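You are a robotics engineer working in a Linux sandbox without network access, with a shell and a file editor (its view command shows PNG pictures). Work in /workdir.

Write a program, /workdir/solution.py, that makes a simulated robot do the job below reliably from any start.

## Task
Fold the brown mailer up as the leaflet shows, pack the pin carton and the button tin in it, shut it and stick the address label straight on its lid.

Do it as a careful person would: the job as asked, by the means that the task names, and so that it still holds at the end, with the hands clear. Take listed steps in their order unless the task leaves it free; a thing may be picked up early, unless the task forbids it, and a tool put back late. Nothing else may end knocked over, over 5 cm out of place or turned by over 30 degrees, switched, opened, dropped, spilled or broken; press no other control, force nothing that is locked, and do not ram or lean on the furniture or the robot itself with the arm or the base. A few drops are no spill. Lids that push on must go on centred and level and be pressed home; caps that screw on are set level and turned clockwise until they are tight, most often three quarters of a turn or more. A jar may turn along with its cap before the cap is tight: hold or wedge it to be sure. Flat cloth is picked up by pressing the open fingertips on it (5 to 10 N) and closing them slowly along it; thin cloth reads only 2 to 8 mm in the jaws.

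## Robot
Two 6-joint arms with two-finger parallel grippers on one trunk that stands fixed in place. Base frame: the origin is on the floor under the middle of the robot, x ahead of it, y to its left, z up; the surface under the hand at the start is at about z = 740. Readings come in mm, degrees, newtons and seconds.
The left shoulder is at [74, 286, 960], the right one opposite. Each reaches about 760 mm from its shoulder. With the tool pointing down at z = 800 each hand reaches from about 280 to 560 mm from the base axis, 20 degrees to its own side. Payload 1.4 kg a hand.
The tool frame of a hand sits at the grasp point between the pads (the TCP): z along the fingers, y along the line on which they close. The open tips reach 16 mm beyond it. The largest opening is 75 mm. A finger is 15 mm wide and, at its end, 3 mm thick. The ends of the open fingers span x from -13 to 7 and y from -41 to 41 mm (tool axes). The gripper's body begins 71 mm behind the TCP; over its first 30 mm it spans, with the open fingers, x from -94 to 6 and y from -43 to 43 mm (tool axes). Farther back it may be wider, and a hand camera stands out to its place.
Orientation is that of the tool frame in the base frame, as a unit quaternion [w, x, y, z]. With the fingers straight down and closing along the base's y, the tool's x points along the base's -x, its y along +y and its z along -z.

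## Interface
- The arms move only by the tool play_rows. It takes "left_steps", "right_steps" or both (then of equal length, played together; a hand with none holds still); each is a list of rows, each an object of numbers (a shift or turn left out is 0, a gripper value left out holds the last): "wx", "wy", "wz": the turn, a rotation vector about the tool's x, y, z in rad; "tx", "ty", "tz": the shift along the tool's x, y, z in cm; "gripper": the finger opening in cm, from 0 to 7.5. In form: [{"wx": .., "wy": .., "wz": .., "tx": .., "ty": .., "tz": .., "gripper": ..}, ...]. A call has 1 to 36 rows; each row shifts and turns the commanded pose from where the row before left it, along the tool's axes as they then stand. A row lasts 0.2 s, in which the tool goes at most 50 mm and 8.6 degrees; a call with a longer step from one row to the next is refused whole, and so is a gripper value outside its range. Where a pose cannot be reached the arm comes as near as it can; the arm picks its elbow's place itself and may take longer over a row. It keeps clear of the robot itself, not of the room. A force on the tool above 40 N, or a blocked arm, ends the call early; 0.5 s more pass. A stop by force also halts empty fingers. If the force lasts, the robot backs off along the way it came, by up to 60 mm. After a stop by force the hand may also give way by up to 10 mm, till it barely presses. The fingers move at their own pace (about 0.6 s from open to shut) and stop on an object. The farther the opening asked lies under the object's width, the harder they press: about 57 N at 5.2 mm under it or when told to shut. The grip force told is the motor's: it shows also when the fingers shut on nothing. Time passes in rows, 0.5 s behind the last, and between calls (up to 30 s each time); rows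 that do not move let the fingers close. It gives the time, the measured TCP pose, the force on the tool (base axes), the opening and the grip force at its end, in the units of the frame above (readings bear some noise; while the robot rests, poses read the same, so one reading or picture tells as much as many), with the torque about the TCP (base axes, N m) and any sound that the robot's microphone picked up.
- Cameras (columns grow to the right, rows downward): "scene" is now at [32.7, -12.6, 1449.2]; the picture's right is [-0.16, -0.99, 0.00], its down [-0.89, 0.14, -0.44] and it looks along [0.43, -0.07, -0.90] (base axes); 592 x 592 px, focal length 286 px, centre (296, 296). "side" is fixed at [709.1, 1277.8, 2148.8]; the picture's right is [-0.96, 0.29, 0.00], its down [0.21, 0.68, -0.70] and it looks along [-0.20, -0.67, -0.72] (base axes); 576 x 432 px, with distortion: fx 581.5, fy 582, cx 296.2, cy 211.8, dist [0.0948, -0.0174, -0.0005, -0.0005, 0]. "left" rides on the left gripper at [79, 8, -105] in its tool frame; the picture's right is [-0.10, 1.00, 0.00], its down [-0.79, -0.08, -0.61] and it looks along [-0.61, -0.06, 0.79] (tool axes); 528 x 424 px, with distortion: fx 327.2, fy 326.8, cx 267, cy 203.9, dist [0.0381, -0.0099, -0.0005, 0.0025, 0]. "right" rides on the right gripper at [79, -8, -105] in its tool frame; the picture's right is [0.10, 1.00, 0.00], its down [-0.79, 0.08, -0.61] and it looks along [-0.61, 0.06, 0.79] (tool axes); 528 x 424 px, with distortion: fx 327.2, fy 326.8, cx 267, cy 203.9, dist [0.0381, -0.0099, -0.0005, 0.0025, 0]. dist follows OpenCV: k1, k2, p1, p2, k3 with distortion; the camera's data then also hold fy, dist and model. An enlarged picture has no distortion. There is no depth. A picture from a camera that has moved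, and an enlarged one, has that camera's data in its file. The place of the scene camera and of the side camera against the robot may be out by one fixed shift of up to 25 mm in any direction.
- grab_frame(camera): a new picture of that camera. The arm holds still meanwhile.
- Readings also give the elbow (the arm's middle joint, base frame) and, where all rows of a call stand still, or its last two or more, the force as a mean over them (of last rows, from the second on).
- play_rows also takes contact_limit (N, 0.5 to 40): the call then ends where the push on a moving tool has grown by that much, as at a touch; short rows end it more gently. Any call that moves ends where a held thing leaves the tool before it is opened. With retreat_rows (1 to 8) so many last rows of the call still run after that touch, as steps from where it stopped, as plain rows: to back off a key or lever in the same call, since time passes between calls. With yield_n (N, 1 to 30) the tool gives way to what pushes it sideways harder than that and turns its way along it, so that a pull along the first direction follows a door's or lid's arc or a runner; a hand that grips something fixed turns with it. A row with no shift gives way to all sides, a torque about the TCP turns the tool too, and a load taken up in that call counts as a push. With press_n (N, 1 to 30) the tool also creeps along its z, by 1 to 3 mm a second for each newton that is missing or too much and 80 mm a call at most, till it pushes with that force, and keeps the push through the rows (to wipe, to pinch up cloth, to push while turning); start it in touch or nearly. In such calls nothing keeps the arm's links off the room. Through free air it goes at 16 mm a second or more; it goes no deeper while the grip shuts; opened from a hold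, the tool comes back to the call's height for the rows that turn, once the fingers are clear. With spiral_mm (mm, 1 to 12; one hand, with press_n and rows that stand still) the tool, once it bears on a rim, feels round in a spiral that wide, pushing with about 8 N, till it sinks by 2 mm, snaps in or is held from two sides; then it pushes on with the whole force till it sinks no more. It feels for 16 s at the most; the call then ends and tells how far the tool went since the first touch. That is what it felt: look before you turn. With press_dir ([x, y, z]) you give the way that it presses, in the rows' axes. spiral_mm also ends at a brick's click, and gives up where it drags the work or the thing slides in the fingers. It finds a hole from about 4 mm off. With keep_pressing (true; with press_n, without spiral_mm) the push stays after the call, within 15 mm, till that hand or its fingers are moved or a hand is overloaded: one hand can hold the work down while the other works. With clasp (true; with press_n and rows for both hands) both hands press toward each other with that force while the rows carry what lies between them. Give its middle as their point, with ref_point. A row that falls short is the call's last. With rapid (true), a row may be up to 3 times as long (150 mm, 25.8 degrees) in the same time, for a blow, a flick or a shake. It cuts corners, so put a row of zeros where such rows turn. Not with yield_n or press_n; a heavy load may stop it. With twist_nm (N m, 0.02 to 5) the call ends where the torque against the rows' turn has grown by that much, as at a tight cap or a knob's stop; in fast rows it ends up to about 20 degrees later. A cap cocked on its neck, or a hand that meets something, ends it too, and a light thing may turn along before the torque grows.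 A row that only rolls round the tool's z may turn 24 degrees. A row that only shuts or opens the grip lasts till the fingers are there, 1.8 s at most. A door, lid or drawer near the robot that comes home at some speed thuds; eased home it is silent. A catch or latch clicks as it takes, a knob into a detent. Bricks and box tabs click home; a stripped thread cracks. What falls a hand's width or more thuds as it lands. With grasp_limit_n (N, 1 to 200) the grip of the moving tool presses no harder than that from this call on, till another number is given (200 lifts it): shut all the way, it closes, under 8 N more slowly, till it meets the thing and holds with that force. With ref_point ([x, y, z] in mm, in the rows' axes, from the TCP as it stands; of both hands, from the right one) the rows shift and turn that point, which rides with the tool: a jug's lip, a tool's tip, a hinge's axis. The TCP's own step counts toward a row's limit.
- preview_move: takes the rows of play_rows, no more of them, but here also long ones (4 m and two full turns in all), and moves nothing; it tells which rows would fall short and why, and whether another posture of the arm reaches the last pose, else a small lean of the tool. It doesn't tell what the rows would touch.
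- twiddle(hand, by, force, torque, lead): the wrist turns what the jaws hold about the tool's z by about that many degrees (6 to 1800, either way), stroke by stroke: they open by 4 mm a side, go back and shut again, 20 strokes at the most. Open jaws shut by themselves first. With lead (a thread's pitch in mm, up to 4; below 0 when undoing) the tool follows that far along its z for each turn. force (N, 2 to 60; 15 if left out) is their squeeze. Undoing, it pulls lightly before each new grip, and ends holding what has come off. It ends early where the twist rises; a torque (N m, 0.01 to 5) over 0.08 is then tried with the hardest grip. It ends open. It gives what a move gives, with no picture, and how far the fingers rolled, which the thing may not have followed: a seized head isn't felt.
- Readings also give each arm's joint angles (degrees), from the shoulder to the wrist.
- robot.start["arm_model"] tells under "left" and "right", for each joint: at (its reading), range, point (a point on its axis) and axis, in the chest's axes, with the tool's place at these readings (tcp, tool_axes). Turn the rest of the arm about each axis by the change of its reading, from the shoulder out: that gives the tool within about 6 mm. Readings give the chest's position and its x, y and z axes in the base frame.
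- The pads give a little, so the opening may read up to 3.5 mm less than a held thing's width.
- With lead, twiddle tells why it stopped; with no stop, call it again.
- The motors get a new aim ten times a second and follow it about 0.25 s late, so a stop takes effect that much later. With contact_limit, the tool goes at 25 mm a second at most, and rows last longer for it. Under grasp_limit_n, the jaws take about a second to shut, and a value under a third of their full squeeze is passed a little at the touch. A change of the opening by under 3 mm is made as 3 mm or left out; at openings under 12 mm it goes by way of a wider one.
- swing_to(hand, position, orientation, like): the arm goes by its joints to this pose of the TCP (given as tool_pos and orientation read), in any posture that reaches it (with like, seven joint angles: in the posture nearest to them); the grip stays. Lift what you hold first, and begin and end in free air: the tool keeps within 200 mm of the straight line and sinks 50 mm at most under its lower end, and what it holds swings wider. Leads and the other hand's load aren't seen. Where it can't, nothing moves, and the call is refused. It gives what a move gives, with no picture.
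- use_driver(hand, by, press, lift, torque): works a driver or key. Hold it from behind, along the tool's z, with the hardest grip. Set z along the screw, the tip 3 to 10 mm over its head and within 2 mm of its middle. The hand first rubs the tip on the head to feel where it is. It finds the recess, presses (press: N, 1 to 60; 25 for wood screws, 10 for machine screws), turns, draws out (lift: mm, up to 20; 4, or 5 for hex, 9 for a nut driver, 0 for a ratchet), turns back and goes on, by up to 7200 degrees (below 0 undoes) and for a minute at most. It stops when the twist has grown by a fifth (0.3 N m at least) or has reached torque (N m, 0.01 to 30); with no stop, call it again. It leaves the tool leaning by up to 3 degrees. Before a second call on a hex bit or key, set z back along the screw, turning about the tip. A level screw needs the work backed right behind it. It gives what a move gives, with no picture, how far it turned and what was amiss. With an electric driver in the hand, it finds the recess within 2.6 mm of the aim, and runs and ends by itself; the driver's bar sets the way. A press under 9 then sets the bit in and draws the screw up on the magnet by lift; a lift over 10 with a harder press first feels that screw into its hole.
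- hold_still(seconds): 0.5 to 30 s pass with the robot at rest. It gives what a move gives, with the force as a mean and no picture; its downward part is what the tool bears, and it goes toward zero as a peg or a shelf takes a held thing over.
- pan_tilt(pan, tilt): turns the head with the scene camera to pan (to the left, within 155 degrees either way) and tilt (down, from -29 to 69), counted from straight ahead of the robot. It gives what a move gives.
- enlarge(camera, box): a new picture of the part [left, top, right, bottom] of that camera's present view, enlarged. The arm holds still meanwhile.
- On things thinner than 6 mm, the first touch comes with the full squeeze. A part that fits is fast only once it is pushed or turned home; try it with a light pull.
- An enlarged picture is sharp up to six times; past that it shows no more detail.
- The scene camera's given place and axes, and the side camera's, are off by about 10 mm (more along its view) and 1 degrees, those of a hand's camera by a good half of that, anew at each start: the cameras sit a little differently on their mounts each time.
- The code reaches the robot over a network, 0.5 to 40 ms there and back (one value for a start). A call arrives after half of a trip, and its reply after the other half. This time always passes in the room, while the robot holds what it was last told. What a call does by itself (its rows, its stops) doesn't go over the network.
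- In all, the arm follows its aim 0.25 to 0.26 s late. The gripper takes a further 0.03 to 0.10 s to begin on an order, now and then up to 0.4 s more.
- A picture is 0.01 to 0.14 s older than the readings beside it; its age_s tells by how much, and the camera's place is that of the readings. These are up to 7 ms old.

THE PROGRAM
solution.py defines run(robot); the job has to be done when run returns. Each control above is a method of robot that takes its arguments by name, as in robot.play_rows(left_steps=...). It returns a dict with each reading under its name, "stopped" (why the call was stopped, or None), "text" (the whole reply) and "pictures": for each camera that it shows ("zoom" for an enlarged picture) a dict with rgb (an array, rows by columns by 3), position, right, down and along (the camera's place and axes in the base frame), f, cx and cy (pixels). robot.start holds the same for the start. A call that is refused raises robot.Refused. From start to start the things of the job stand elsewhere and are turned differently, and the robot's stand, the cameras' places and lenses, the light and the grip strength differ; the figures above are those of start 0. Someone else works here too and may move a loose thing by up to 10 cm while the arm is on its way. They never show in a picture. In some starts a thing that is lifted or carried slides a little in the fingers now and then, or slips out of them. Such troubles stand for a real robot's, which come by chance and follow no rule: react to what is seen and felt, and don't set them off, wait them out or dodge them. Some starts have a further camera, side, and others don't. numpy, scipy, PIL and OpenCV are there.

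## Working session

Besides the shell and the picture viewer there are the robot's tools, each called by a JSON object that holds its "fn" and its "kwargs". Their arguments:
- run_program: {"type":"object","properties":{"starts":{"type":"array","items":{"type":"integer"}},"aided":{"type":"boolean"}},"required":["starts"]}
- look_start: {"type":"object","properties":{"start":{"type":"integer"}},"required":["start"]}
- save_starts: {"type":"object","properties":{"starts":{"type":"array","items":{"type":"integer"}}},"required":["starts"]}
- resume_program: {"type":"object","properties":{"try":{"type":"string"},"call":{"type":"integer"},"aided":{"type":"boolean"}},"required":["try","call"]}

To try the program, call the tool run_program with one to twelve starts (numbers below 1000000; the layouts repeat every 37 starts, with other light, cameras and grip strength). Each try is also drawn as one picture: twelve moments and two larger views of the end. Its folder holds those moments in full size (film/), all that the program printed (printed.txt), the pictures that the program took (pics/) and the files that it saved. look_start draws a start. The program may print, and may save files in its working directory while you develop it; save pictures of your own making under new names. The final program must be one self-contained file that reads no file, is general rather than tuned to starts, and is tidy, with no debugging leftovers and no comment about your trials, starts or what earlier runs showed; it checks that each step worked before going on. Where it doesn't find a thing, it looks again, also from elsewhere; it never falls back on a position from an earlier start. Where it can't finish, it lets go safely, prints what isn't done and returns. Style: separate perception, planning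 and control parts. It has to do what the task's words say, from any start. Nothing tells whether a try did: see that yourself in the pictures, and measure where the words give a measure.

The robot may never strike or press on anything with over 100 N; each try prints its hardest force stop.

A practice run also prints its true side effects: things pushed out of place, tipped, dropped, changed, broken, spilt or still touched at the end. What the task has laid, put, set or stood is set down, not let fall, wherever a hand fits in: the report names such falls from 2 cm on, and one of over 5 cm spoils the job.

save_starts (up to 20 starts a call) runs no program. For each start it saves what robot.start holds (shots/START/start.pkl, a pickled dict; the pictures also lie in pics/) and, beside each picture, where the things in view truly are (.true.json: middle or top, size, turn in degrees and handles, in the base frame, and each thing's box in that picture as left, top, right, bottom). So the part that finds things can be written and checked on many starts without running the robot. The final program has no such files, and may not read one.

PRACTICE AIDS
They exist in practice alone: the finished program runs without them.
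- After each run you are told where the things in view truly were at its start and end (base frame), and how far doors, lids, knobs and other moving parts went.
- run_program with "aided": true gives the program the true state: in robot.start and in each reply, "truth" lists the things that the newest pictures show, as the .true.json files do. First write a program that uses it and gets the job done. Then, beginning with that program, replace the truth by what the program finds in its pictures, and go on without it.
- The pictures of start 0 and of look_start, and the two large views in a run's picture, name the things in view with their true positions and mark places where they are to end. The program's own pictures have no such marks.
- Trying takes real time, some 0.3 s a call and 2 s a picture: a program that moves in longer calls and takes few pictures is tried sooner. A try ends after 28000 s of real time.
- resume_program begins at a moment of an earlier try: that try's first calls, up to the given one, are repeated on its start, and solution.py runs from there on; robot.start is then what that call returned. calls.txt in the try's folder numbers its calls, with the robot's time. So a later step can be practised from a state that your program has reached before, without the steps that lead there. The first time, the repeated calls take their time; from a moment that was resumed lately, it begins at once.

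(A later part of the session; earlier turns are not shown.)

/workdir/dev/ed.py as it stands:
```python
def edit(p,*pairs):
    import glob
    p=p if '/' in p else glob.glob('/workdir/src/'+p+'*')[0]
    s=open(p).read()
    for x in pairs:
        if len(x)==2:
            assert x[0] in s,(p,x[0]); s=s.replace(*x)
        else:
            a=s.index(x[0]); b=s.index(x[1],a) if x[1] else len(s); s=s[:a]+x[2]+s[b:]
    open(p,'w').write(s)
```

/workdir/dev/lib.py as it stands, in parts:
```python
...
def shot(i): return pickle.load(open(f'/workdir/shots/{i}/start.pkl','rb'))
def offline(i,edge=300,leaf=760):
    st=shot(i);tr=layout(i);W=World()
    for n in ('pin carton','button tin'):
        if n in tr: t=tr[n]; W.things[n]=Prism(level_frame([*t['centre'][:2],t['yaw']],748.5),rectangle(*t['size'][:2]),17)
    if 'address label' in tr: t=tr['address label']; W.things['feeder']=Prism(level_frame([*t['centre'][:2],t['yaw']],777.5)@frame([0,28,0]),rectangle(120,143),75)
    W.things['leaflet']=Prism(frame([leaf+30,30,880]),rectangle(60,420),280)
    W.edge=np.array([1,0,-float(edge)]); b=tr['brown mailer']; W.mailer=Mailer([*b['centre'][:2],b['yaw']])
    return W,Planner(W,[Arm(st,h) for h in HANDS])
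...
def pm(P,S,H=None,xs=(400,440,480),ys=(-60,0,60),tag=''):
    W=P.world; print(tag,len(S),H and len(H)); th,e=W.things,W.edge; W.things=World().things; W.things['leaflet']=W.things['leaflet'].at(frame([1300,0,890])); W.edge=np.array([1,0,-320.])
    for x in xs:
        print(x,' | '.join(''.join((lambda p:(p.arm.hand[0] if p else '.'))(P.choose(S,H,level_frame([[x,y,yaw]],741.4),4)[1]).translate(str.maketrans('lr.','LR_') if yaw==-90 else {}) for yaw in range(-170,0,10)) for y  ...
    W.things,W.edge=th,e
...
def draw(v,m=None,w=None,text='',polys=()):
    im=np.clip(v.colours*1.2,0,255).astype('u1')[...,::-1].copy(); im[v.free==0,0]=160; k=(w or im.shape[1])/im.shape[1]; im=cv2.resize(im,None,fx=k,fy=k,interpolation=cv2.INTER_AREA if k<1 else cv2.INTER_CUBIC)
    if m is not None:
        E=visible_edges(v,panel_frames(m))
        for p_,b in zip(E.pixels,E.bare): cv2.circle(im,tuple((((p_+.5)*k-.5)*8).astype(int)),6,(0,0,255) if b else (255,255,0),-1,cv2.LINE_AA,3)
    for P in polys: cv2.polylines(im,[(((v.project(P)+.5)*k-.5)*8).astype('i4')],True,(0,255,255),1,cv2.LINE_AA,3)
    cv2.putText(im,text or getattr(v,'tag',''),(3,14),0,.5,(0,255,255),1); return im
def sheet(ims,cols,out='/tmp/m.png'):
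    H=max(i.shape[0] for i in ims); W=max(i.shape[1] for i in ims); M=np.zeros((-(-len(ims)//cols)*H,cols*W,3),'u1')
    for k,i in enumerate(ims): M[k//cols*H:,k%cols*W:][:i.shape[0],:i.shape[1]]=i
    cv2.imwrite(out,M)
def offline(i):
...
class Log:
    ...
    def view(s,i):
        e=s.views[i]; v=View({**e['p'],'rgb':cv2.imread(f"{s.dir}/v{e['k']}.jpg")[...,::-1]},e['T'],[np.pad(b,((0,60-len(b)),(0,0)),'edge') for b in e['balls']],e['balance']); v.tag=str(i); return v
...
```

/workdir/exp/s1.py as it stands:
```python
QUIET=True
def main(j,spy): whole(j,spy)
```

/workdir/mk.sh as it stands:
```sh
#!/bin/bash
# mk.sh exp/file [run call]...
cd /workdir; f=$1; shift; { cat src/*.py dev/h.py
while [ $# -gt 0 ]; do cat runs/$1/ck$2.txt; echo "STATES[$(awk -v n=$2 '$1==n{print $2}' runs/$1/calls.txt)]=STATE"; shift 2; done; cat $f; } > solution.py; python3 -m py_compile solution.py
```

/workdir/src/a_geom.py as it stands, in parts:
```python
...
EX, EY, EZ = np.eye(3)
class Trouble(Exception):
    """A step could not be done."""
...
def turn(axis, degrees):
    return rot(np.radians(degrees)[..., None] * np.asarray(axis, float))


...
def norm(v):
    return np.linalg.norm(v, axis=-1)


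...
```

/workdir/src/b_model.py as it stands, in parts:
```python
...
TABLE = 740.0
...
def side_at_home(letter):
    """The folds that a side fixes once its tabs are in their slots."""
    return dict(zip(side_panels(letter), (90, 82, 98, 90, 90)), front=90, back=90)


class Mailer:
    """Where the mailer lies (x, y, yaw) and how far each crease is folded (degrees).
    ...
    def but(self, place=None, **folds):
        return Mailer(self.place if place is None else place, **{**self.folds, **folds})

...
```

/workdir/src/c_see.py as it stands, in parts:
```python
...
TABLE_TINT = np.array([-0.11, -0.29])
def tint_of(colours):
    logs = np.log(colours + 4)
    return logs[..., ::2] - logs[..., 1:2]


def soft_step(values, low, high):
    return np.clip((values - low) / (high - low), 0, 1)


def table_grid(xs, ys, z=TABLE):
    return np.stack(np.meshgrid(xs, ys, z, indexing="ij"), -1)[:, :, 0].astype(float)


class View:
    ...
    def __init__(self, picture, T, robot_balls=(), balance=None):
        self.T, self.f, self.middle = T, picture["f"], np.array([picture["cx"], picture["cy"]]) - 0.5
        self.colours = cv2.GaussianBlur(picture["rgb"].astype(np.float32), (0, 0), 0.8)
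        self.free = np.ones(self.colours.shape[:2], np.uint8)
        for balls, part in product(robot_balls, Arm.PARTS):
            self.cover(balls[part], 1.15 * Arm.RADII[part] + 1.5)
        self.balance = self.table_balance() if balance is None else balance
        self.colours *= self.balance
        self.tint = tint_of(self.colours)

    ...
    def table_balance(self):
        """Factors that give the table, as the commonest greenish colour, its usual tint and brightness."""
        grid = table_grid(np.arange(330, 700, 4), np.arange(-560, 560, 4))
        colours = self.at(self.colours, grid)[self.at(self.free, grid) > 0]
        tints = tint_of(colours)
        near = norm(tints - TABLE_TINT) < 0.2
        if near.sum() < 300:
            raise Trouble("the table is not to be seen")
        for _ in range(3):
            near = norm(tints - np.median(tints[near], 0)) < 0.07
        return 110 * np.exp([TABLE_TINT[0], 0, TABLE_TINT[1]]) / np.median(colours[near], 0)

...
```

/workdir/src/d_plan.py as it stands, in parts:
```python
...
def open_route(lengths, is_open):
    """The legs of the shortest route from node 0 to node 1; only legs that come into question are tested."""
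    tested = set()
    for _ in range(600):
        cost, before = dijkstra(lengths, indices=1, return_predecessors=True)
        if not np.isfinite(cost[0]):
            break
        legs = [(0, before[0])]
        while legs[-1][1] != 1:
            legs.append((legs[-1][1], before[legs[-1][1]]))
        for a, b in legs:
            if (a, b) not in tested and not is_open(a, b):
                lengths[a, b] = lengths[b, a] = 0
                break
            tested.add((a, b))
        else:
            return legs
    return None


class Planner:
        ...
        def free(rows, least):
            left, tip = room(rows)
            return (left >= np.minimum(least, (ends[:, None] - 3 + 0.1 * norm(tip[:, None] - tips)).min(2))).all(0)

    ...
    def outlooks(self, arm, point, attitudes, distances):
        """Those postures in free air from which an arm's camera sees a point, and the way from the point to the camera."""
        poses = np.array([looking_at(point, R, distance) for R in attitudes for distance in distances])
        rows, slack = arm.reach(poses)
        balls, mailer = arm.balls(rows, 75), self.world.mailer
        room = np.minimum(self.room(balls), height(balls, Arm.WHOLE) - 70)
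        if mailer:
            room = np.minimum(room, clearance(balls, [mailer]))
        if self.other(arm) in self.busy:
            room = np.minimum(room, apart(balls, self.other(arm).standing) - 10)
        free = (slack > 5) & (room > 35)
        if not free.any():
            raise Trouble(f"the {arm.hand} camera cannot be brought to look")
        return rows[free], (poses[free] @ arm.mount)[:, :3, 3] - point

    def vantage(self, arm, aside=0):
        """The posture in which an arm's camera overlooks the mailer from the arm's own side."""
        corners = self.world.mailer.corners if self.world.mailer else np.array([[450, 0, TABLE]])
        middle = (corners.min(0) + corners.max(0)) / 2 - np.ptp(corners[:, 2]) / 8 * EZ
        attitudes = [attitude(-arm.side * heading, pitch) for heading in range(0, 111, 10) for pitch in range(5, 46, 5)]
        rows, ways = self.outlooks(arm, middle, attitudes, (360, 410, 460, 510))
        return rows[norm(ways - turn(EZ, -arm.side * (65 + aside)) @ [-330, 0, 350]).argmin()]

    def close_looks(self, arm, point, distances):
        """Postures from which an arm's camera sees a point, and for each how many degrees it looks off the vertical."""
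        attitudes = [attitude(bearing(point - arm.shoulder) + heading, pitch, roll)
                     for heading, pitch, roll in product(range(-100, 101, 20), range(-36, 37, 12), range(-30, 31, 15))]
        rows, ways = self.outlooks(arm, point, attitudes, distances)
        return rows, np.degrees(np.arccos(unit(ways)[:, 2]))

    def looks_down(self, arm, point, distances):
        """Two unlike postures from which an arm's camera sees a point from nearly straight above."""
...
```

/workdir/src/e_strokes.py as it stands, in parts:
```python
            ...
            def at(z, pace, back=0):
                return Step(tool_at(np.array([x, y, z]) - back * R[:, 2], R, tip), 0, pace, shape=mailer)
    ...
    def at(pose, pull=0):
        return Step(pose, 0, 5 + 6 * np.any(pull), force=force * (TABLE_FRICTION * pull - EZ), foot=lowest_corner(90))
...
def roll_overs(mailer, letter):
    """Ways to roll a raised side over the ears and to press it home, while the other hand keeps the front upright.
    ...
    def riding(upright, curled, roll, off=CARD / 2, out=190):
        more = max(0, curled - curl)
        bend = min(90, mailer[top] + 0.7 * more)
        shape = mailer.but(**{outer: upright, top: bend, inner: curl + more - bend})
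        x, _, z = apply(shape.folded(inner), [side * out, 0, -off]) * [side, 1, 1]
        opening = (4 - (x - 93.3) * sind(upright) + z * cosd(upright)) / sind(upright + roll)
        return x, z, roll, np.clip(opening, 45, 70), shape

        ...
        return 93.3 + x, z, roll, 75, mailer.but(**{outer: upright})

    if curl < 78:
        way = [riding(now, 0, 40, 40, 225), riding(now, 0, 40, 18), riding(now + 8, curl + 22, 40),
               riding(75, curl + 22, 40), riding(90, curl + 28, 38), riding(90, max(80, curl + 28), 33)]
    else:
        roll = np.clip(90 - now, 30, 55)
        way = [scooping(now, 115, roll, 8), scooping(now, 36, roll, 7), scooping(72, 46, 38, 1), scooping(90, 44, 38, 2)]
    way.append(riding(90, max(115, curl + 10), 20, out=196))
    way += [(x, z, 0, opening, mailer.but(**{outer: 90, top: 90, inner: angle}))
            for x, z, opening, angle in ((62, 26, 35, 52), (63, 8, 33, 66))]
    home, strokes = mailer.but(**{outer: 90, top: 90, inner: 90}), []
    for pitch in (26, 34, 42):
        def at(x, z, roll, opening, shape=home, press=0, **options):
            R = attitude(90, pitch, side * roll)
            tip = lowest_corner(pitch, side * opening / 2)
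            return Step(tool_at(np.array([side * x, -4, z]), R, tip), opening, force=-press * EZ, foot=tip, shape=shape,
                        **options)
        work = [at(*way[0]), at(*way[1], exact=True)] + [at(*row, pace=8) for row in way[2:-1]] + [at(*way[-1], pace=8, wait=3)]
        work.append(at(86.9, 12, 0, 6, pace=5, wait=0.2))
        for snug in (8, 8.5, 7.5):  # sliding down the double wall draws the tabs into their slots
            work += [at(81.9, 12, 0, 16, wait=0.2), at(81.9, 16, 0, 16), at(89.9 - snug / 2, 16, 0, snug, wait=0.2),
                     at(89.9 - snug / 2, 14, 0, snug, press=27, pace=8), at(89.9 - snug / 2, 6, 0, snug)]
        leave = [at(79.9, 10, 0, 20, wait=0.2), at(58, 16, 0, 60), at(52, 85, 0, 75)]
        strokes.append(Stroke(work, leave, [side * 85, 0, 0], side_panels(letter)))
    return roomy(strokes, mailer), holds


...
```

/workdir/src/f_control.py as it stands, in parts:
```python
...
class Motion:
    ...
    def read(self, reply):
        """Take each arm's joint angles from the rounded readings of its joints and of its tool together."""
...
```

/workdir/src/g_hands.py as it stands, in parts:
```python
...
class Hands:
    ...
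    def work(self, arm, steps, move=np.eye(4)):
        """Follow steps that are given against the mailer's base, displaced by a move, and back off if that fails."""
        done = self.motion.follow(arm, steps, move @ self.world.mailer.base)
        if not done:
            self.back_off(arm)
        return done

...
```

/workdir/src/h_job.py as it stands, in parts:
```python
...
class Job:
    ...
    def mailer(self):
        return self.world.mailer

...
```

```bash
cd /workdir && cat > /tmp/t3.py <<'EOF'
import glob,re
for f in sorted(glob.glob('runs/12[0-3]_*/trace.txt')):
    L=open(f).read().split('\n'); st={}
    i=0; cur=None
    for l in L:
        for k,v in re.findall(r'\b([tio][LR])=(-?\d+)',l.split('ERR')[0]): st[k]=int(v)
        if l.startswith('  do '):
            if cur: print(f[5:-10],side,' '.join(cur))
            cur=[] if re.search(r'n=2[68] hold',l) and re.search(r'at=\[\s*-?[12]\d\d',l) and max(st.get('oL',0),st.get('oR',0))>25 else None
            side='L' if 'at=[-' in l else 'R'; h=l.split()[1]
        elif cur is not None:
            m=re.search(h+r' tip=\[(\S+) (\S+) (\S+)\].*? w=(\d+)',l)
            if m and abs(int(m[1]))<100 and int(m[3])<30 and len(cur)<9 and not (cur and cur[-1].startswith('82/97')): cur.append(f"{st.get('t'+side)}/{st.get('i'+side)}w{m[4]}")
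    if cur: print(f[5:-10],side,' '.join(cur))
EOF
python3 /tmp/t3.py | cut -c1-130; sed -n 1,156p src/f_control.py
```

```text
122_start11 L 99/56w33 70/110w9 70/108w17 70/110w9 81/98w16 81/98w9 81/98w16 82/98w9 82/98w9
122_start11 R 99/56w33 73/107w8 79/100w17 79/100w9 81/98w16 81/98w9 81/98w16 82/98w9 82/98w9
122_start12 L 98/56w33 69/111w9 69/107w17 69/110w9 81/98w16 81/98w10 81/98w16 81/98w9 81/98w9
122_start12 R 97/57w32 97/57w32 72/108w9 78/101w17 78/101w9 81/98w16 81/98w10 81/98w16 81/98w9
122_start28 L 97/60w31 97/57w31 69/111w9 69/108w17 69/110w9 81/98w16 81/98w9 81/98w16 81/98w9
122_start28 R 98/58w34 98/58w34 70/110w9 70/110w17 70/110w9 80/99w16 80/99w9 80/99w16 80/99w9
122_start29 L 97/59w34 97/58w34 74/107w9 79/100w17 79/100w9 79/100w16 81/100w10 81/98w16 81/98w9
122_start29 R 99/53w34 69/111w8 69/108w16 69/110w9 81/98w16 81/98w9 81/98w16 81/98w9 81/98w9
122_start3 L 94/61w32 70/110w9 70/110w17 70/110w9 81/98w16 81/98w9 81/98w16 81/98w9 81/98w9
122_start3 R 99/55w32 73/107w9 79/100w17 79/100w9 79/100w16 81/100w9 81/98w16 81/98w9 81/98w9
122_start5 L 99/55w33 69/111w9 69/107w17 69/110w9 81/98w16 81/98w9 81/98w16 81/98w9 81/98w9
122_start5 R 99/54w33 73/108w9 79/100w16 79/100w9 79/100w16 81/100w9 81/98w16 81/98w9 81/98w9
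122_start7 L 97/60w33 97/60w33 71/109w9 79/100w17 79/100w9 79/100w16 81/100w9 81/98w16 81/98w9
122_start7 R 99/56w32 73/107w9 80/99w17 80/99w9 80/99w16 80/99w9 82/98w17 82/98w9 82/98w9
122_start9 L 99/54w33 70/110w9 70/110w17 70/110w9 81/99w16 81/99w9 81/99w16 81/99w9 81/99w9
122_start9 R 99/55w32 73/107w9 79/100w17 79/100w9 79/100w16 81/100w9 81/98w16 81/98w9 83/98w9
123_start10 L 96/62w32 96/62w32 72/108w8 78/101w17 78/101w9 80/99w16 80/99w9 80/99w16 80/99w9
123_start10 R 97/56w34 97/56w34 72/108w9 78/101w17 78/101w9 80/99w16 80/99w10 80/99w16 80/99w9
123_start13 L 99/55w33 70/110w9 70/107w17 70/110w9 81/98w16 81/98w9 81/98w16 81/98w9 81/98w9
123_start15 L 99/54w33 70/110w9 70/110w17 70/110w9 80/99w16 80/99w10 80/99w17 80/99w9 80/99w9
123_start15 R 97/64w34 73/108w9 79/100w17 79/100w9 81/98w16 81/98w9 81/98w16 81/98w9 81/98w9
123_start16 L 98/57w33 68/112w9 68/107w17 68/110w9 81/98w16 81/98w9 81/98w16 81/98w9 81/98w9
123_start16 R 96/59w32 72/108w9 78/101w16 78/101w9 81/98w16 81/98w9 81/98w16 81/98w9 81/98w9
123_start2 L 78/78w33 68/112w9 68/105w16 68/111w9 68/108w16 68/113w9 66/108w16 66/114w9 68/114w9
123_start2 L 60/96w34 64/115w9 64/109w17 64/115w9 64/108w16 66/113w9 66/113w10 66/107w16 66/114w9
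123_start2 L 59/96w34 64/116w9 64/110w17 64/115w9 64/109w16 65/115w9 65/115w8 65/110w16 65/104w31
123_start2 L 58/98w33 64/116w9 64/110w17 64/115w9 66/108w16 68/112w9 68/112w10 64/110w16 64/114w9
123_start2 L 59/98w33 64/116w8 64/110w17 64/115w9 64/108w16 66/114w9 66/109w16 66/114w9 66/114w9
123_start2 L 59/97w33 64/115w9 64/108w16 64/114w9 64/107w16 68/112w8 66/106w16 66/114w9 67/114w9
123_start2 L 59/97w33 64/116w9 64/109w17 65/114w9 65/107w16 65/114w9 65/108w16 69/111w9 69/111w9
123_start2 L 59/96w33 66/114w9 66/107w17 66/114w9 66/107w16 66/114w9 67/114w9 65/110w16 65/114w9
123_start2 L 58/96w33 66/114w9 66/107w17 66/114w8 64/108w16 64/115w9 64/107w16 66/113w9 66/113w9
123_start2 L 59/96w33 64/116w8 64/109w16 64/114w9 64/107w16 68/112w9 68/112w8 66/107w16 66/114w9
123_start2 L 59/97w33 65/115w9 65/109w17 65/114w9 65/107w16 66/114w9 66/114w9 66/111w16 66/114w9
123_start2 L 59/97w34 64/116w9 64/109w17 64/115w9 64/108w16 66/114w8 66/109w16 66/114w9 68/112w9
123_start2 L 59/96w33 65/115w9 65/109w16 65/115w8 65/109w16 65/115w9 65/110w14 65/115w9 66/115w9
123_start29 L 99/60w33 99/60w33 69/112w8 69/108w17 69/110w9 81/99w16 81/99w9 81/99w16 81/99w9
123_start29 R 99/54w33 70/111w8 70/107w16 70/110w9 81/98w16 81/98w9 81/98w16 81/98w9 81/98w9
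123_start4 L 99/53w34 71/109w9 71/109w17 73/107w9 75/104w16 75/104w9 81/99w16 81/99w9 81/99w9
123_start4 R 99/55w32 69/111w9 69/108w17 69/110w9 81/98w16 81/98w9 81/98w16 81/98w9 81/98w9
123_start5 L 99/54w32 71/109w9 79/100w17 79/100w9 79/100w16 81/100w9 81/98w16 81/98w9 81/98w9
123_start5 R 99/55w32 74/106w9 80/100w17 80/100w9 80/100w16 80/100w9 81/98w16 81/98w9 81/98w9
123_start7 L 99/55w32 71/109w9 79/100w17 79/100w9 81/98w16 81/98w9 81/98w16 81/98w9 81/98w9
123_start7 R 99/56w32 76/105w9 80/99w17 80/99w9 81/99w16 81/99w9 81/97w16 81/97w9 81/97w9
123_start9 L 97/59w32 97/59w32 70/110w9 70/110w17 70/110w9 81/98w16 81/98w9 81/98w16 81/98w9
123_start9 R 98/58w33 72/108w9 79/101w17 79/101w9 80/99w16 80/99w9 80/99w16 80/99w9 80/99w9


# =========================================================================== control: moving the arms

def eased(lengths):
    """Where, counted in steps of these lengths, a move is after each row if it starts, slows down and ends softly."""
    paces = np.maximum(lengths, 3)
    for i in reversed(range(len(paces) - 1)):
        paces[i] = min(paces[i], paces[i + 1] + 5)
    times = np.r_[0, np.cumsum(np.maximum(lengths / paces, 1))]
    speeds = np.r_[0.2, 0.55, np.ones(int(np.ceil(times[-1])) - 1), 0.6, 0.28, 0.08]
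    return np.interp(np.cumsum(speeds) / speeds.sum(), times / times[-1], range(len(times)))


class Motion:
    """Plays joint paths as rows, allowing for the joints' friction, and keeps the arms' state up to date."""

    DRAG = np.radians([0.05, 0.18, 0.15, 0.48, 0.52, 0.5])

    def __init__(self, robot):
        self.robot = robot
        self.arms = [Arm(robot.start, hand) for hand in HANDS]
        self.command = {hand: tool_frame(robot.start, hand) for hand in HANDS}
        self.asked = {arm.hand: arm.opening for arm in self.arms}
        self.lead = {hand: np.zeros(6) for hand in HANDS}
        self.reply = robot.start

    def read(self, reply):
        """Take each arm's joint angles from the rounded readings of its joints and of its tool together."""
        self.reply = reply
        for arm in self.arms:
            rough, told = np.radians(reply[arm.hand + "_joint angles"])[JOINTS], tool_frame(reply, arm.hand)
            T, points, axes = linkage(rough, arm.side)
            J = np.vstack([np.cross(axes, T[:3, 3] - points).T / 80, axes.T, np.eye(6)])
            miss = np.r_[(told[:3, 3] - T[:3, 3]) / 80, rotvec(told[:3, :3] @ T[:3, :3].T), np.zeros(6)]
            q = rough + np.linalg.lstsq(J, miss, rcond=None)[0]
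            arm.way = np.clip(arm.way + (q - arm.q) / np.radians(0.2), -1, 1)
            arm.q, arm.opening = q, reply[arm.hand + "_gripper_width"]

    def rebase(self, *arms):
        """After a stop the robot's commands lie where the tools are."""
        for arm in arms:
            self.command[arm.hand], self.lead[arm.hand] = tool_frame(self.reply, arm.hand), np.zeros(6)
            self.asked[arm.hand], arm.aim = None, arm.q.copy()

    def trim(self, arm, share):
        """Put a share of a free arm's miss down to the robot's command lying elsewhere than thought."""
        told, aimed = linkage(np.array([arm.q, arm.aim]), arm.side)[0]
        command, twist = self.command[arm.hand], rotvec(told @ inverse(aimed))
        self.command[arm.hand] = frame(command[:3, 3] + share * (told - aimed)[:3, 3],
                                       rot(share * twist / 2) @ command[:3, :3])

    def row(self, arm, q, opening):
        hand, limit = arm.hand, np.radians(0.3)
        self.lead[hand] = np.clip(self.lead[hand] + 2 * (q - arm.aim), -self.DRAG, self.DRAG)
        goal = linkage(np.clip(q + self.lead[hand], LOW + limit, HIGH - limit), arm.side)[0]
        far, angle = gap(self.command[hand], goal)
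        goal = blend(self.command[hand], goal, 1 / max(1, far / 49, angle / 8.4))
        step = inverse(self.command[hand]) @ goal
        self.command[hand], arm.aim = goal, np.array(q)
        row = dict(zip(("wx", "wy", "wz", "tx", "ty", "tz"), map(float, np.r_[rotvec(step), step[:3, 3] / 10])))
        if opening is not None and opening != self.asked[hand]:
            self.asked[hand] = opening
            row["gripper"] = float(np.clip(opening / 10, 0, 7.5))
        return row

    def play(self, tracks, carrying=False, **options):
        """Play for one or both arms a track of (joint readings, opening); False if the robot stopped early.

        Card that gives way between the fingers ends a call as a lost load does, so the tracks are then taken up again.
        """
        done, count = 0, max(map(len, tracks.values()))
        while done < count:
            size = int(np.ceil((count - done) / np.ceil((count - done) / 36)))
            rows = {arm.hand + "_steps": [self.row(arm, *row) for row in track[done:done + size]] for arm, track in tracks.items()}
            self.read(self.robot.play_rows(**rows, **options))
            text = self.reply["text"]
            if self.reply["stopped"]:
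                held = {arm: [(arm.aim, None)] * 2 for arm in self.arms if arm not in tracks}
                emptied = re.search(r"row (\d+).*held thing left", text)
                self.rebase(*self.arms)
                if carrying or not (emptied and held and self.play(held, carrying=True)):
                    return False
                size = int(emptied[1])
            elif "now the measured" in text or "out of reach" in text:
                self.rebase(*tracks)
                return False
            done += size
        return True

    def glide(self, arm, rows, openings, wait=0, **options):
        """Play rows of joint readings with a soft start and end; the fingers move by 4 mm or more at a time."""
        opening = arm.opening if self.asked[arm.hand] is None else self.asked[arm.hand]
        table = np.vstack([np.r_[arm.aim, opening], np.c_[rows, np.broadcast_to(openings, len(rows))]])
        poses, track, last = linkage(table[:, :6], arm.side)[0], [], table[-1, -1]
        marks = eased(gap(poses[:-1], poses[1:])[0])
        for *q, wanted in np.transpose([np.interp(marks, range(len(table)), column) for column in table.T]):
            if abs(wanted - opening) >= 4 or abs(wanted - last) < 0.01:
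                opening = last if abs(wanted - last) < 4 else wanted
            track.append((q, opening))
        return self.play({arm: track + track[-1:] * round(wait / 0.2)}, **options)

    def settle(self, arm, within=0.9):
        """Correct the command of an arm until its tool is where it was sent; False if something is in its way."""
        last = np.inf
        for _ in range(3):
            far, angle = gap(arm.aimed, arm.pose)
            if far < within and angle < 0.8:
                break
            if far > max(5, 0.7 * last):
                return False
            last = far
            self.trim(arm, 0.9)
            self.lead[arm.hand] = np.clip(self.lead[arm.hand] + (arm.aim - arm.q) / 2, -self.DRAG, self.DRAG)
            self.play({arm: [(arm.aim, None)] * 2})
        return True

    def loaded(self, arm, step, base):
        """The pose to aim at for the tool to stay at a step's pose and to exert its force there."""
        pose = base @ step.pose
        if step.force is None:
            return pose
        q = arm.reach(pose)[0]
        return arm.pose_at(q + arm.GIVE * (arm.levers(q, step.foot) @ base[:3, :3] @ step.force))

    def follow(self, arm, steps, base):
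        """Take a hand through steps that are given against base; False if the robot stopped early."""
        poses, openings = [arm.aimed], [arm.opening if self.asked[arm.hand] is None else self.asked[arm.hand]]
        for step, following in zip(steps, steps[1:] + [None]):
            if arm.reach(base @ step.pose)[1] < -3:
                raise Trouble(f"the {arm.hand} arm cannot reach")
            part = between(poses[-1], self.loaded(arm, step, base), step.pace, 6)
            poses += list(part)
            openings += list(np.linspace(openings[-1], step.opening, len(part) + 1)[1:])
            if following and following.squeeze == step.squeeze and not (step.wait or step.exact):
                continue
            if not self.glide(arm, arm.reach(np.array(poses[1:]))[0], openings[1:], step.wait, grasp_limit_n=step.squeeze):
                return False
            if step.exact and not self.settle(arm):
                return False
            poses, openings = poses[-1:], openings[-1:]
        return True

    def follow_together(self, courses, base):
        """Take both hands through their steps, keeping time with each other."""
        poses = {arm: [arm.aimed] for arm in courses}
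        for steps in zip(*courses.values()):
            goals = {arm: self.loaded(arm, step, base) for arm, step in zip(courses, steps)}
            count = max(len(between(poses[arm][-1], goal, steps[0].pace, 6)) for arm, goal in goals.items())
            for arm, goal in goals.items():
                poses[arm] += list(blend(poses[arm][-1], goal, np.arange(1, count + 1) / count))
        return self.play({arm: [(q, None) for q in arm.reach(np.array(each))[0]] for arm, each in poses.items()})


# =========================================================================== control: taking pictures
```

```bash
cd /workdir && cat > /tmp/t4.py <<'EOF'
exec(open('/workdir/dev/lib.py').read())
W,P=offline(0)
m=Mailer([430,0,-90],front=84,back=88,front_earL=86,back_earL=85,front_earR=86,back_earR=85,outerL=46)
for tag,mm,c in (('L',m,'L'),('Lretry',m.but(outerL=52,topL=42,innerL=69),'L'),('R',m.but(outerR=46,**side_at_home('L')),'R')):
    W.mailer=mm; S,H=roll_overs(mm,c); pm(P,S,H,tag=tag,xs=(400,460))
EOF
python3 /tmp/t4.py > /tmp/before.txt &
sleep 2
cat > /tmp/e3.py <<'EOF'
exec(open('dev/ed.py').read())
edit('e',('''    way.append(riding(90, max(115''','''    home, strokes = ''','''    way.append(riding(90, max(130, curl + 10), 20, out=196))
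    crest, slope, foot = ((x, z, roll, opening, mailer.but(**{outer: 90, top: 90, inner: angle}))
                          for x, z, roll, opening, angle in ((80, 52, 45, 24, 45), (62, 26, 0, 35, 52), (63, 8, 0, 33, 66)))
'''),
('''for row in way[2:-1]] + [at(*way[-1], pace=8, wait=3)]
        work.append(at(86.9, 12, 0, 6, pace=5, wait=0.2))
''','''for row in way[2:] + [crest]]
        work += [at(*crest, press=14, pace=8, wait=4), at(*crest, pace=8)]  # a stiff top would hold the tabs above their slots
        work += [at(*slope, pace=8), at(*foot, pace=8, wait=1), at(86.9, 12, 0, 6, pace=5, wait=0.2)]
'''))
EOF
python3 /tmp/e3.py; python3 /tmp/t4.py > /tmp/after.txt; wait; paste /tmp/before.txt /tmp/after.txt
```

```text
L 2 34	L 2 34
400 ....llllLl....... | ....llllLl....... | ....llllLl.......	400 ....llllLl....... | ....llllLl....... | ....llllLl.......
460 .....lllLll...... | .....lllLll...... | .....lllLlll.....	460 .....lllLll...... | .....lllLll...... | .....lllLlll.....
Lretry 2 33	Lretry 2 33
400 ...lllllLll...... | ...lllllLlll..... | ...lllllLlll.....	400 ...lllllLl....... | ...lllllLll...... | ...lllllLlll.....
460 ....llllLll...... | ....llllLll...... | ....llllLlll.....	460 ....llllLll...... | ....llllLll...... | ....llllLlll.....
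R 2 35	R 2 35
400 .......rRrrrr.... | .......rRrrrr.... | .......rRrrrr....	400 .......rRrrrr.... | .......rRrrrr.... | .......rRrrrr....
460 .....rrrRrrr..... | .....rrrRrrr..... | .....rrrRrrr.....	460 .....rrrRrrr..... | ......rrRrrr..... | ......rrRrrr.....
```

```bash
cd /workdir && sed -i 's/((80, 52, 45, 24, 45)/((78.5, 50.5, 45, 26, 45)/' src/e_strokes.py && sed -n 120,200p dev/h.py | cut -c1-260; cat > /tmp/t5.py <<'EOF'
exec(open('/workdir/dev/lib.py').read())
L=Log('123_start14')
print(len(L.views))
bal={}
for i,e in enumerate(L.views):
    if e['balance'] is not None: bal.setdefault(tuple(np.round(e['balance'],2)),[]).append(i)
for k,v in bal.items(): print(k,v[:22])
EOF
python3 /tmp/t5.py
```

```text
        say(f"#{spy.n} t={spy.t:.0f}",t.place.round() if gap(t.base,last.base)[0]>3 else '',sh({k:v+1e-3*0 for k,v in t.folds.items() if abs(v-last[k])>2.5}),'TILT' if LOOKS[-1]['tilt']>3 else '','ERR '+err if TRUST and err else '',QLOG if len(QLOG)>1 or QLOG[
    def cmp(n,T):
        if n in spy.tr: d=inverse(true(n))@T; say('   ',n,'err',d[:2,3],round(wrap(bearing(d[:3,0]),180),1),'at',true(n)[:3,3].round())
    def fi_(s,n,*a,**k): fi(s,n,*a,**k); cmp(n,j.world.things[n].T)
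    def fl_(s): fl(s); cmp('address label',j.world.label)
    Lookout.look,Lookout.calibrate,Lookout.find_item,Lookout.find_label=look_,calibrate_,fi_,fl_
    globals().update(true=true,tm=tm)
STATES={}; run0=run
def tell(*a): print(*a,file=TR,flush=True)
_tk=track
def track(*a): m,q=_tk(*a); QLOG.append(round(q,2)); return m,q
_dp=displaced
def displaced(v,m):
    r=_dp(v,m); t=tm() if SPY[0].tr else r
    if r is not m or t.offset(m)>6: say('   glance',v[0].k,'moved',round(r.offset(m)),'true',round(t.offset(m)),'left',round(t.offset(r)))
    return r
_ft=fit_thing; FITS=[]
def fit_thing(v,n,T,s):
    R,q=_ft(v,n,T,s); d=inverse(T)@R; k='address label' if n=='label' else n; e=''
    FITS.append(dict(views=[x.k for x in v],Ts=[x.T for x in v],name=n,T=T,s=s,true=true(k) if k in SPY[0].tr else None))
    if k in SPY[0].tr: E=inverse(true(k))@R; e=f"err {E[:3,3]} {wrap(bearing(E[:3,0]),180):.1f} tilt {SPY[0].tr[k]['tilt']}"
    say('   fit',n,v[0].k,'d',d[:3,3],np.degrees(rotvec(d)),f'q={q:.2f}',e); return R,q
_ti=Trouble.__init__
def _tinit(s,*a): Exception.__init__(s,*a); print('TROUBLE',SPY[0].n,*a); tell('TROUBLE',*a)
Trouble.__init__=_tinit
def whole(job,spy,first=0,last=99):
    st=dict(list(job.steps().items())[first:last]); J=Job
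    class Fake:
        def __getattr__(s,k): globals()['Job']=J; return getattr(job,k)
        def steps(s): globals()['Job']=J; return st
    globals()['Job']=lambda r:Fake(); run0(spy.r)
    if spy.tr: m=spy.mailer(); iB=inverse(tm().base); print('END',sh(m.folds),*[f"{n[-6:]} {(iB@true(n))[:3,3].round()} {bearing((iB@true(n))[:3,0]):.0f}" for n in ('address label',*ITEMS)])
def run(robot):
    global STATE; t=robot.start['time_s']; STATE=STATES[min(STATES,key=lambda k:abs(k-t))] if t>1 else None
    spy=Spy(robot); SPY.append(spy); job=Job.__new__(Job) if STATE else Job(spy); hook(job); JOBS.append(job); t0=time.time(); stepwise(None,spy)
    if STATE:
        u=U_(io.BytesIO(zlib.decompress(base64.b64decode(STATE)))); u.spy=spy
        d,spy.n,tr,ang=u.load(); job.__dict__.update(d); spy.tr={**tr,**spy.tr}; spy.ang={**ang,**spy.ang}
    try: main(job,spy)
    except Exception:
        import traceback; print(traceback.format_exc()[-400:] if 'Trouble' not in traceback.format_exc()[-100:] else traceback.format_exc()[-80:])
    dump(); spy.done(); print('real',round(time.time()-t0),'cpu',round(time.process_time()))
220
(1.0, 0.94, 0.84) [1, 28, 29, 31, 35, 39, 42, 44, 48, 52, 56, 60, 62, 64, 68, 72, 76, 80, 84, 86, 88, 92]
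(1.24, 1.2, 1.12) [3, 4, 5, 6, 7, 8, 9, 10, 11, 12, 13, 14, 33, 41, 43, 46, 50, 54, 58, 61, 66, 70]
(0.39, 0.43, 0.41) [16, 17, 18, 19, 20, 21, 22, 23, 24, 25, 26, 27, 34, 37, 38, 45, 49, 53, 57, 63, 65, 69]
(1.13, 1.12, 1.05) [32, 36, 40, 47, 51, 55, 59, 67, 71, 75, 79, 83, 91, 95, 99, 103, 107, 115, 119, 123, 127, 131]
```

```bash
cd /workdir && cat > /tmp/t5.py <<'EOF'
exec(open('/workdir/dev/lib.py').read())
ims=[]
for i in (15,18,21,24,45,65,69,37):
    im=cv2.imread(f'runs/123_start14/v{i}.jpg'); ims.append(cv2.resize(im,(330,265),interpolation=cv2.INTER_AREA))
sheet(ims,4)
import os
for d in sorted(glob.glob('runs/1[12][0-9]_*/log.pkl')):
    try: L=pickle.load(open(d,'rb'))
    except Exception: continue
    bal=list(dict.fromkeys(round(float(e['balance'][1]),2) for e in L['views'] if e['balance'] is not None))
    if d[5:8] in('123','122','121'): print(d[5:-8],bal[:4])
EOF
python3 /tmp/t5.py
```

```text
121_start0 [0.93, 1.1, 0.92, 1.0]
121_start20 [1.08, 1.18, 1.34, 1.05]
121_start6 [1.21, 0.99, 1.14, 1.28]
122_start10 [1.37, 1.13, 1.34, 1.19]
122_start11 [1.17, 1.0, 1.12]
122_start12 [1.34, 1.39, 1.36, 1.11]
122_start13 [1.16, 1.33, 1.32, 1.06]
122_start14 [0.94, 1.19, 0.43, 1.12]
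122_start15 [1.15, 1.22, 1.27, 1.3]
122_start28 [0.77, 0.98, 1.39, 1.08]
122_start29 [0.94, 0.98, 0.97, 1.01]
122_start3 [0.79, 0.7, 0.78, 0.94]
122_start5 [1.11, 1.35, 1.24, 1.09]
122_start7 [1.02, 0.66, 1.26, 1.21]
122_start9 [1.17, 1.21, 1.4, 1.08]
123_start10 [1.38, 1.34, 1.13, 1.19]
123_start13 [1.16, 1.33, 1.32, 1.06]
123_start14 [0.94, 1.2, 0.43, 1.12]
123_start15 [1.15, 1.21, 1.26, 1.3]
123_start16 [1.14, 1.32, 1.33, 1.08]
123_start2 [0.98, 1.18, 1.06, 0.99]
123_start29 [0.94, 0.98, 0.96, 1.01]
123_start4 [0.85, 1.18, 1.09, 1.05]
123_start5 [1.11, 1.35, 1.23, 1.09]
123_start7 [1.02, 0.66, 1.27, 1.21]
123_start8 [1.08]
123_start9 [1.16, 1.21, 1.39, 1.08]
```

View /tmp/m.png

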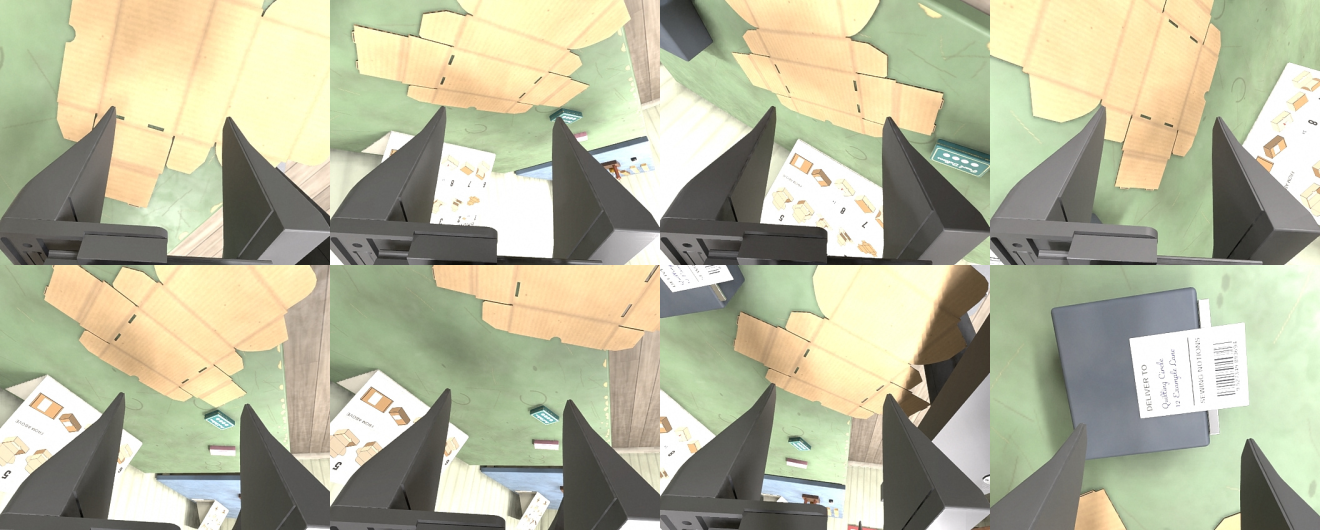

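```bash
cd /workdir && cat > /tmp/t6.py <<'EOF'
exec(open('/workdir/dev/lib.py').read())
out=[]
for i in range(40):
    st=shot(i); o=f'{i}:'
    for c,p in st['pictures'].items():
        im=cv2.GaussianBlur(p['rgb'].astype('f4'),(0,0),1.5).reshape(-1,3); t=tint_of(im)
        near=(norm(t-TABLE_TINT)<0.13)&(im.max(1)<250)
        o+=f" {c[:2]}{np.median(im[near,1]) if near.sum()>200 else 0:.0f}"
    out.append(o)
for k in range(0,40,4): print(' | '.join(out[k:k+4]))
for run,i in (('123_start14',15),('123_start14',45),('123_start14',3),('123_start7',3),('123_start5',3)):
    im=cv2.GaussianBlur(cv2.imread(f'runs/{run}/v{i}.jpg')[...,::-1].astype('f4'),(0,0),1).reshape(-1,3)
    card=(im[:,0]>=im[:,1]-2)&(im[:,1]>im[:,2]*1.12)&(im[:,0]>60); print(run,i,[np.median(im[card&(abs(im[:,2]-b)<3)],0).astype(int).tolist() for b in np.percentile(im[card,2],[2,20,50,80,95])],'table',np.median(im[(im[:,1]>im[:,0]*1.05)&(im[:,1]>im[:,2]*1.15)],0))
EOF
python3 /tmp/t6.py; grep -n "colours\|tint\|\.brown\|\.table\b" src/c_see.py src/c_track.py | tail -n +22 | cut -c1-200
```

```text
0: sc118 ri127 le115 si126 | 1: sc126 ri137 le138 si115 | 2: sc110 ri129 le102 si111 | 3: sc132 ri121 le131 si119
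4: sc129 ri108 le136 si117 | 5: sc99 ri89 le103 si94 | 6: sc96 ri107 le105 si97 | 7: sc105 ri98 le189 si92
8: sc100 ri112 le97 si102 | 9: sc100 ri90 le88 si95 | 10: sc81 ri90 le73 si95 | 11: sc92 ri104 le95 si94
12: sc88 ri102 le96 si109 | 13: sc96 ri103 le100 si89 | 14: sc107 ri205 le120 si101 | 15: sc98 ri95 le106 si90
16: sc94 ri112 le107 si90 | 17: sc96 ri110 le114 si103 | 18: sc86 ri102 le93 si88 | 19: sc107 ri109 le98 si92
20: sc102 ri103 le111 si80 | 21: sc111 ri114 le112 si102 | 22: sc101 ri108 le113 si106 | 23: sc146 ri127 le146 si119
24: sc115 ri89 le93 si106 | 25: sc109 ri112 le105 si133 | 26: sc115 ri109 le127 si96 | 27: sc125 ri113 le114 si107
28: sc135 ri100 le132 si92 | 29: sc126 ri100 le132 si120 | 30: sc140 ri101 le125 si118 | 31: sc115 ri99 le96 si106
32: sc122 ri122 le131 si134 | 33: sc106 ri98 le118 si113 | 34: sc84 ri89 le82 si91 | 35: sc89 ri105 le104 si103
36: sc105 ri117 le111 si120 | 37: sc97 ri101 le99 si84 | 38: sc109 ri108 le110 si97 | 39: sc93 ri103 le100 si104
123_start14 15 [[68, 68, 58], [254, 215, 164], [254, 240, 183], [254, 254, 204], [254, 254, 208]] table [181.1 202.9 162.4]
123_start14 45 [[72, 72, 64], [232, 194, 150], [253, 224, 172], [254, 237, 181], [254, 249, 192]] table [173.4 194.5 153.9]
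123_start14 3 [[94, 81, 62], [123, 103, 79], [132, 111, 84], [136, 114, 87], [139, 118, 90]] table [84.4 97.5 78. ]
123_start7 3 [[64, 63, 52], [242, 197, 146], [254, 220, 165], [254, 240, 178], [254, 249, 186]] table [167.4 183.4 143. ]
123_start5 3 [[88, 77, 56], [132, 110, 79], [146, 123, 89], [153, 128, 93], [159, 135, 100]] table [71.1 80.9 61.2]
src/c_see.py:285:        return [(red < most) & (blue > least) & (blue < 0.08) & (view.colours[..., 1] > light)
src/c_see.py:288:    return [white & (view.colours[..., 2] > light) for light in (115, 75, 170)]
src/c_see.py:318:        red, blue = np.moveaxis(view.tint, -1, 0)
src/c_see.py:319:        grey = (blue > -0.1) & (abs(red) < 0.2) & (view.colours[..., 1] < 150)
src/c_see.py:331:    bare = np.any([view.at(view.table, grid) > 0.6 for view in views], 0).astype(np.uint8)
src/c_track.py:137:        return np.where(own, 1, 0.3 - 1.3 * np.maximum(view.table, view.card))
```

```bash
cd /workdir && cat > /tmp/e4.py <<'EOF'
exec(open('dev/ed.py').read())
edit('c_see',
('def table_grid(','''def unclipped(rgb):
    """A picture's colours, with the red and the green restored that overexposed card has lost."""
    red, green, blue = cv2.split(rgb.astype(np.float32))
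    green += np.maximum(1.31 * blue - green, 0) * soft_step(np.minimum(red, green), 238, 248) * soft_step(blue, 232, 222)
    red += np.maximum(1.19 * green - red, 0) * soft_step(red, 238, 248) * soft_step(blue / (green + 1), 0.88, 0.83)
    return cv2.merge([red, green, blue])


def table_grid('''),
('picture["rgb"].astype(np.float32), (0, 0), 0.8)','unclipped(picture["rgb"]), (0, 0), 0.8)'),
('        self.colours *= self.balance\n','        self.colours *= 1 if self.balance is None else self.balance\n'),
('its usual tint and brightness."""','its usual tint and brightness, if it is in view."""'),
('''            raise Trouble("the table is not to be seen")''','            return None'))
edit('d',
('''        free = (slack > 5) & (room > 35)
''','''        free = (slack > 5) & (room > 35)
'''))
EOF
python3 /tmp/e4.py; cat > /tmp/t7.py <<'EOF'
exec(open('/workdir/dev/lib.py').read())
L=Log('123_start14'); ims=[]
L.views[15]['balance']=None; b=L.view(15).balance; print(b*100)
for i in (15,18,24,69):
    L.views[i]['balance']=b; v=L.view(i); ims+=[draw(v,w=330)]
for i in (15,18,24,69):
    v=L.view(i); ims+=[cv2.resize(np.dstack([v.card*255,v.table*150,np.clip(v.brown*6,0,255)]).astype('u1'),(330,265),interpolation=cv2.INTER_AREA)]
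sheet(ims,4)
EOF
python3 /tmp/t7.py; grep -E '^#|TROUBLE|slide' runs/123_start14/trace.txt | cut -c1-200 | tail -8
```

```text
[56.6 56.6 52.8]
#276 t=684 [ 323.  -44. -168.]   ERR oR=7 feR=-10 [0.76, 0.62, 0.56, 0.62, 0.59]
  slide to [430. -80. 240.]
#318 t=796    ERR oR=7 feR=-10 [0.75, 0.6, 0.55, 0.62, 0.6]
  slide to [430. -80. 240.]
#360 t=905 [ 348.  -55. -157.]   ERR feR=12 [0.75, 0.67, 0.6, 0.69, 0.63]
  slide to [410. -60. 270.]
TROUBLE the left camera cannot be brought to look
TROUBLE the left camera cannot be brought to look
```

View /tmp/m.png

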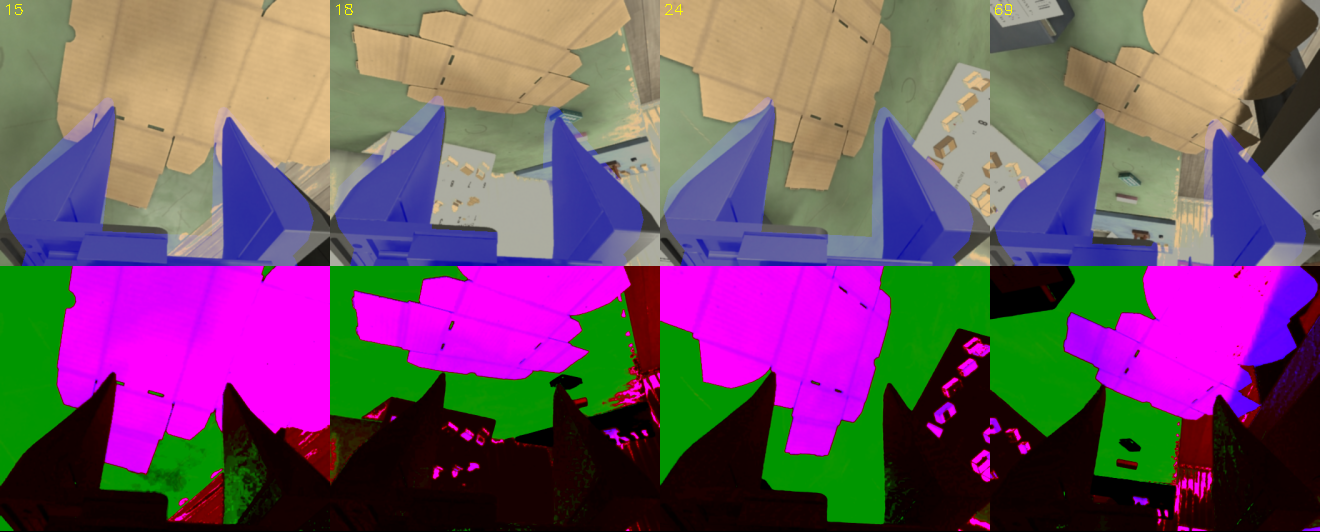

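```bash
cd /workdir && cat > /tmp/e5.py <<'EOF'
exec(open('dev/ed.py').read())
edit('c_see',('np.minimum(red, green), 238, 248) * soft_step(blue, 232, 222)','np.minimum(red, green), 243, 250) * soft_step(blue, 228, 218)'),('0.88, 0.83','0.86, 0.82'))
edit('d',
('''        if not free.any():
            raise Trouble(f"the {arm.hand} camera cannot be brought to look")
''',''),
('''        rows, ways = self.outlooks(arm, middle, attitudes''','''    def close_looks''','''        for share in (0, 0.4, 1):
            rows, ways = self.outlooks(arm, middle + share * ([460, 120 * arm.side, TABLE] - middle), attitudes, (360, 410, 460, 510))
            if len(rows):
                return rows[norm(ways - turn(EZ, -arm.side * (65 + aside)) @ [-330, 0, 350]).argmin()]
        raise Trouble(f"the {arm.hand} camera cannot be brought to overlook the mailer")

'''),
('''        rows, ways = self.outlooks(arm, point, attitudes, distances)
''','''        rows, ways = self.outlooks(arm, point, attitudes, distances)
        if not len(rows):
            raise Trouble(f"the {arm.hand} camera cannot be brought to look closely")
'''))
EOF
python3 /tmp/e5.py; time python3 dev/off.py 13 17 19 21 22 23 24 25 26 27
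```

```text
17  :(390,60,-110) W:rrrrl(350,20,-90)ll E:l(390,120,-90)rrll B: S:lrlrr P:lll Wi:rl(430,0,-90)rrrl T:l L:lr sim 1424 cpu 57
13  :(330,80,-100) W:(370,120,-110)rrrrl(295,80,-90)l(290,80,-80)ll(310,80,-90)r E:l(310,160,-80)rrl(330,180,-80)rrlll(350,80,-100)l B: S:ll(370,80,-110)rll(330,260,-70)rr P:lll Wi:rl(430,40,-90)rrrl(430,40,-80)l T:l L:rr sim 1795 cpu 91
19  :(390,20,-70) W:llllll E:l(430,20,-90)rrrl(470,60,-90)rll B: S:lrll(470,80,-80)rr P:ll Wi:l(430,0,-90)rrrrl T:l L:ll sim 1513 cpu 55
21  :(390,40,-110) W:rrrrl(410,20,-80)ll E:l(390,0,-90)rrll B: S:lrlrr P:ll Wi:rrrrl T:l L:rl sim 1365 cpu 49
22  :(390,40,-110) W:rrrrrr E:l(370,80,-80)rrrllll B: S:l(390,40,-90)llll(430,120,-100)rr P:ll Wi:rl(430,0,-90)rrrl T:l L:rl sim 1560 cpu 62
23  :(390,20,-110) W:rrrrl(370,-20,-90)ll E:l(390,40,-90)rrll B: S:lrlrr P:ll Wi:rrrrl(430,0,-90)l T:l L:rr sim 1388 cpu 52
24  :(390,-40,-110) W:rrrrrr E:rl(430,-40,-90)rlll B: S:lllrr P:ll Wi:rrrrl T:l L:rl sim 1382 cpu 47
25  : W:lllll(390,20,-100)rrl(350,20,-90)ll E:l(330,20,-100)rrl(390,20,-90)rlll B: S:lllrr P:ll Wi:rrrrl(430,0,-90)l T:l L:lr sim 1609 cpu 53
26  :(370,140,-110) W:rrrrl(330,100,-80)ll E:l(310,140,-90)rrl(370,120,-90)rll B: S:lrlrr P:ll Wi:rl(410,20,-90)rrrl(410,20,-80)l T:l L:rl sim 1498 cpu 62
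27  :(285,-65,-60)(330,-40,-80) W:(330,-60,-110)rrrrl(350,-20,-90)lr E:l(350,20,-90)rrrl(350,20,-80)lll B: S:l(330,20,-100)ll(390,0,-80)lll(350,60,-90)rl(350,60,-80)r P:lll Wi:rrrrl T:l L:rl sim 1713 cpu 67
real	5m13.165s
user	9m38.008s
sys	0m21.363s
```

```bash
cd /workdir && cp -r src old/src_c16 && ./mk.sh exp/s1.py && df -h /workdir | tail -1
```

```text
/dev/vda        252G  5.7G   76G   7% /
```

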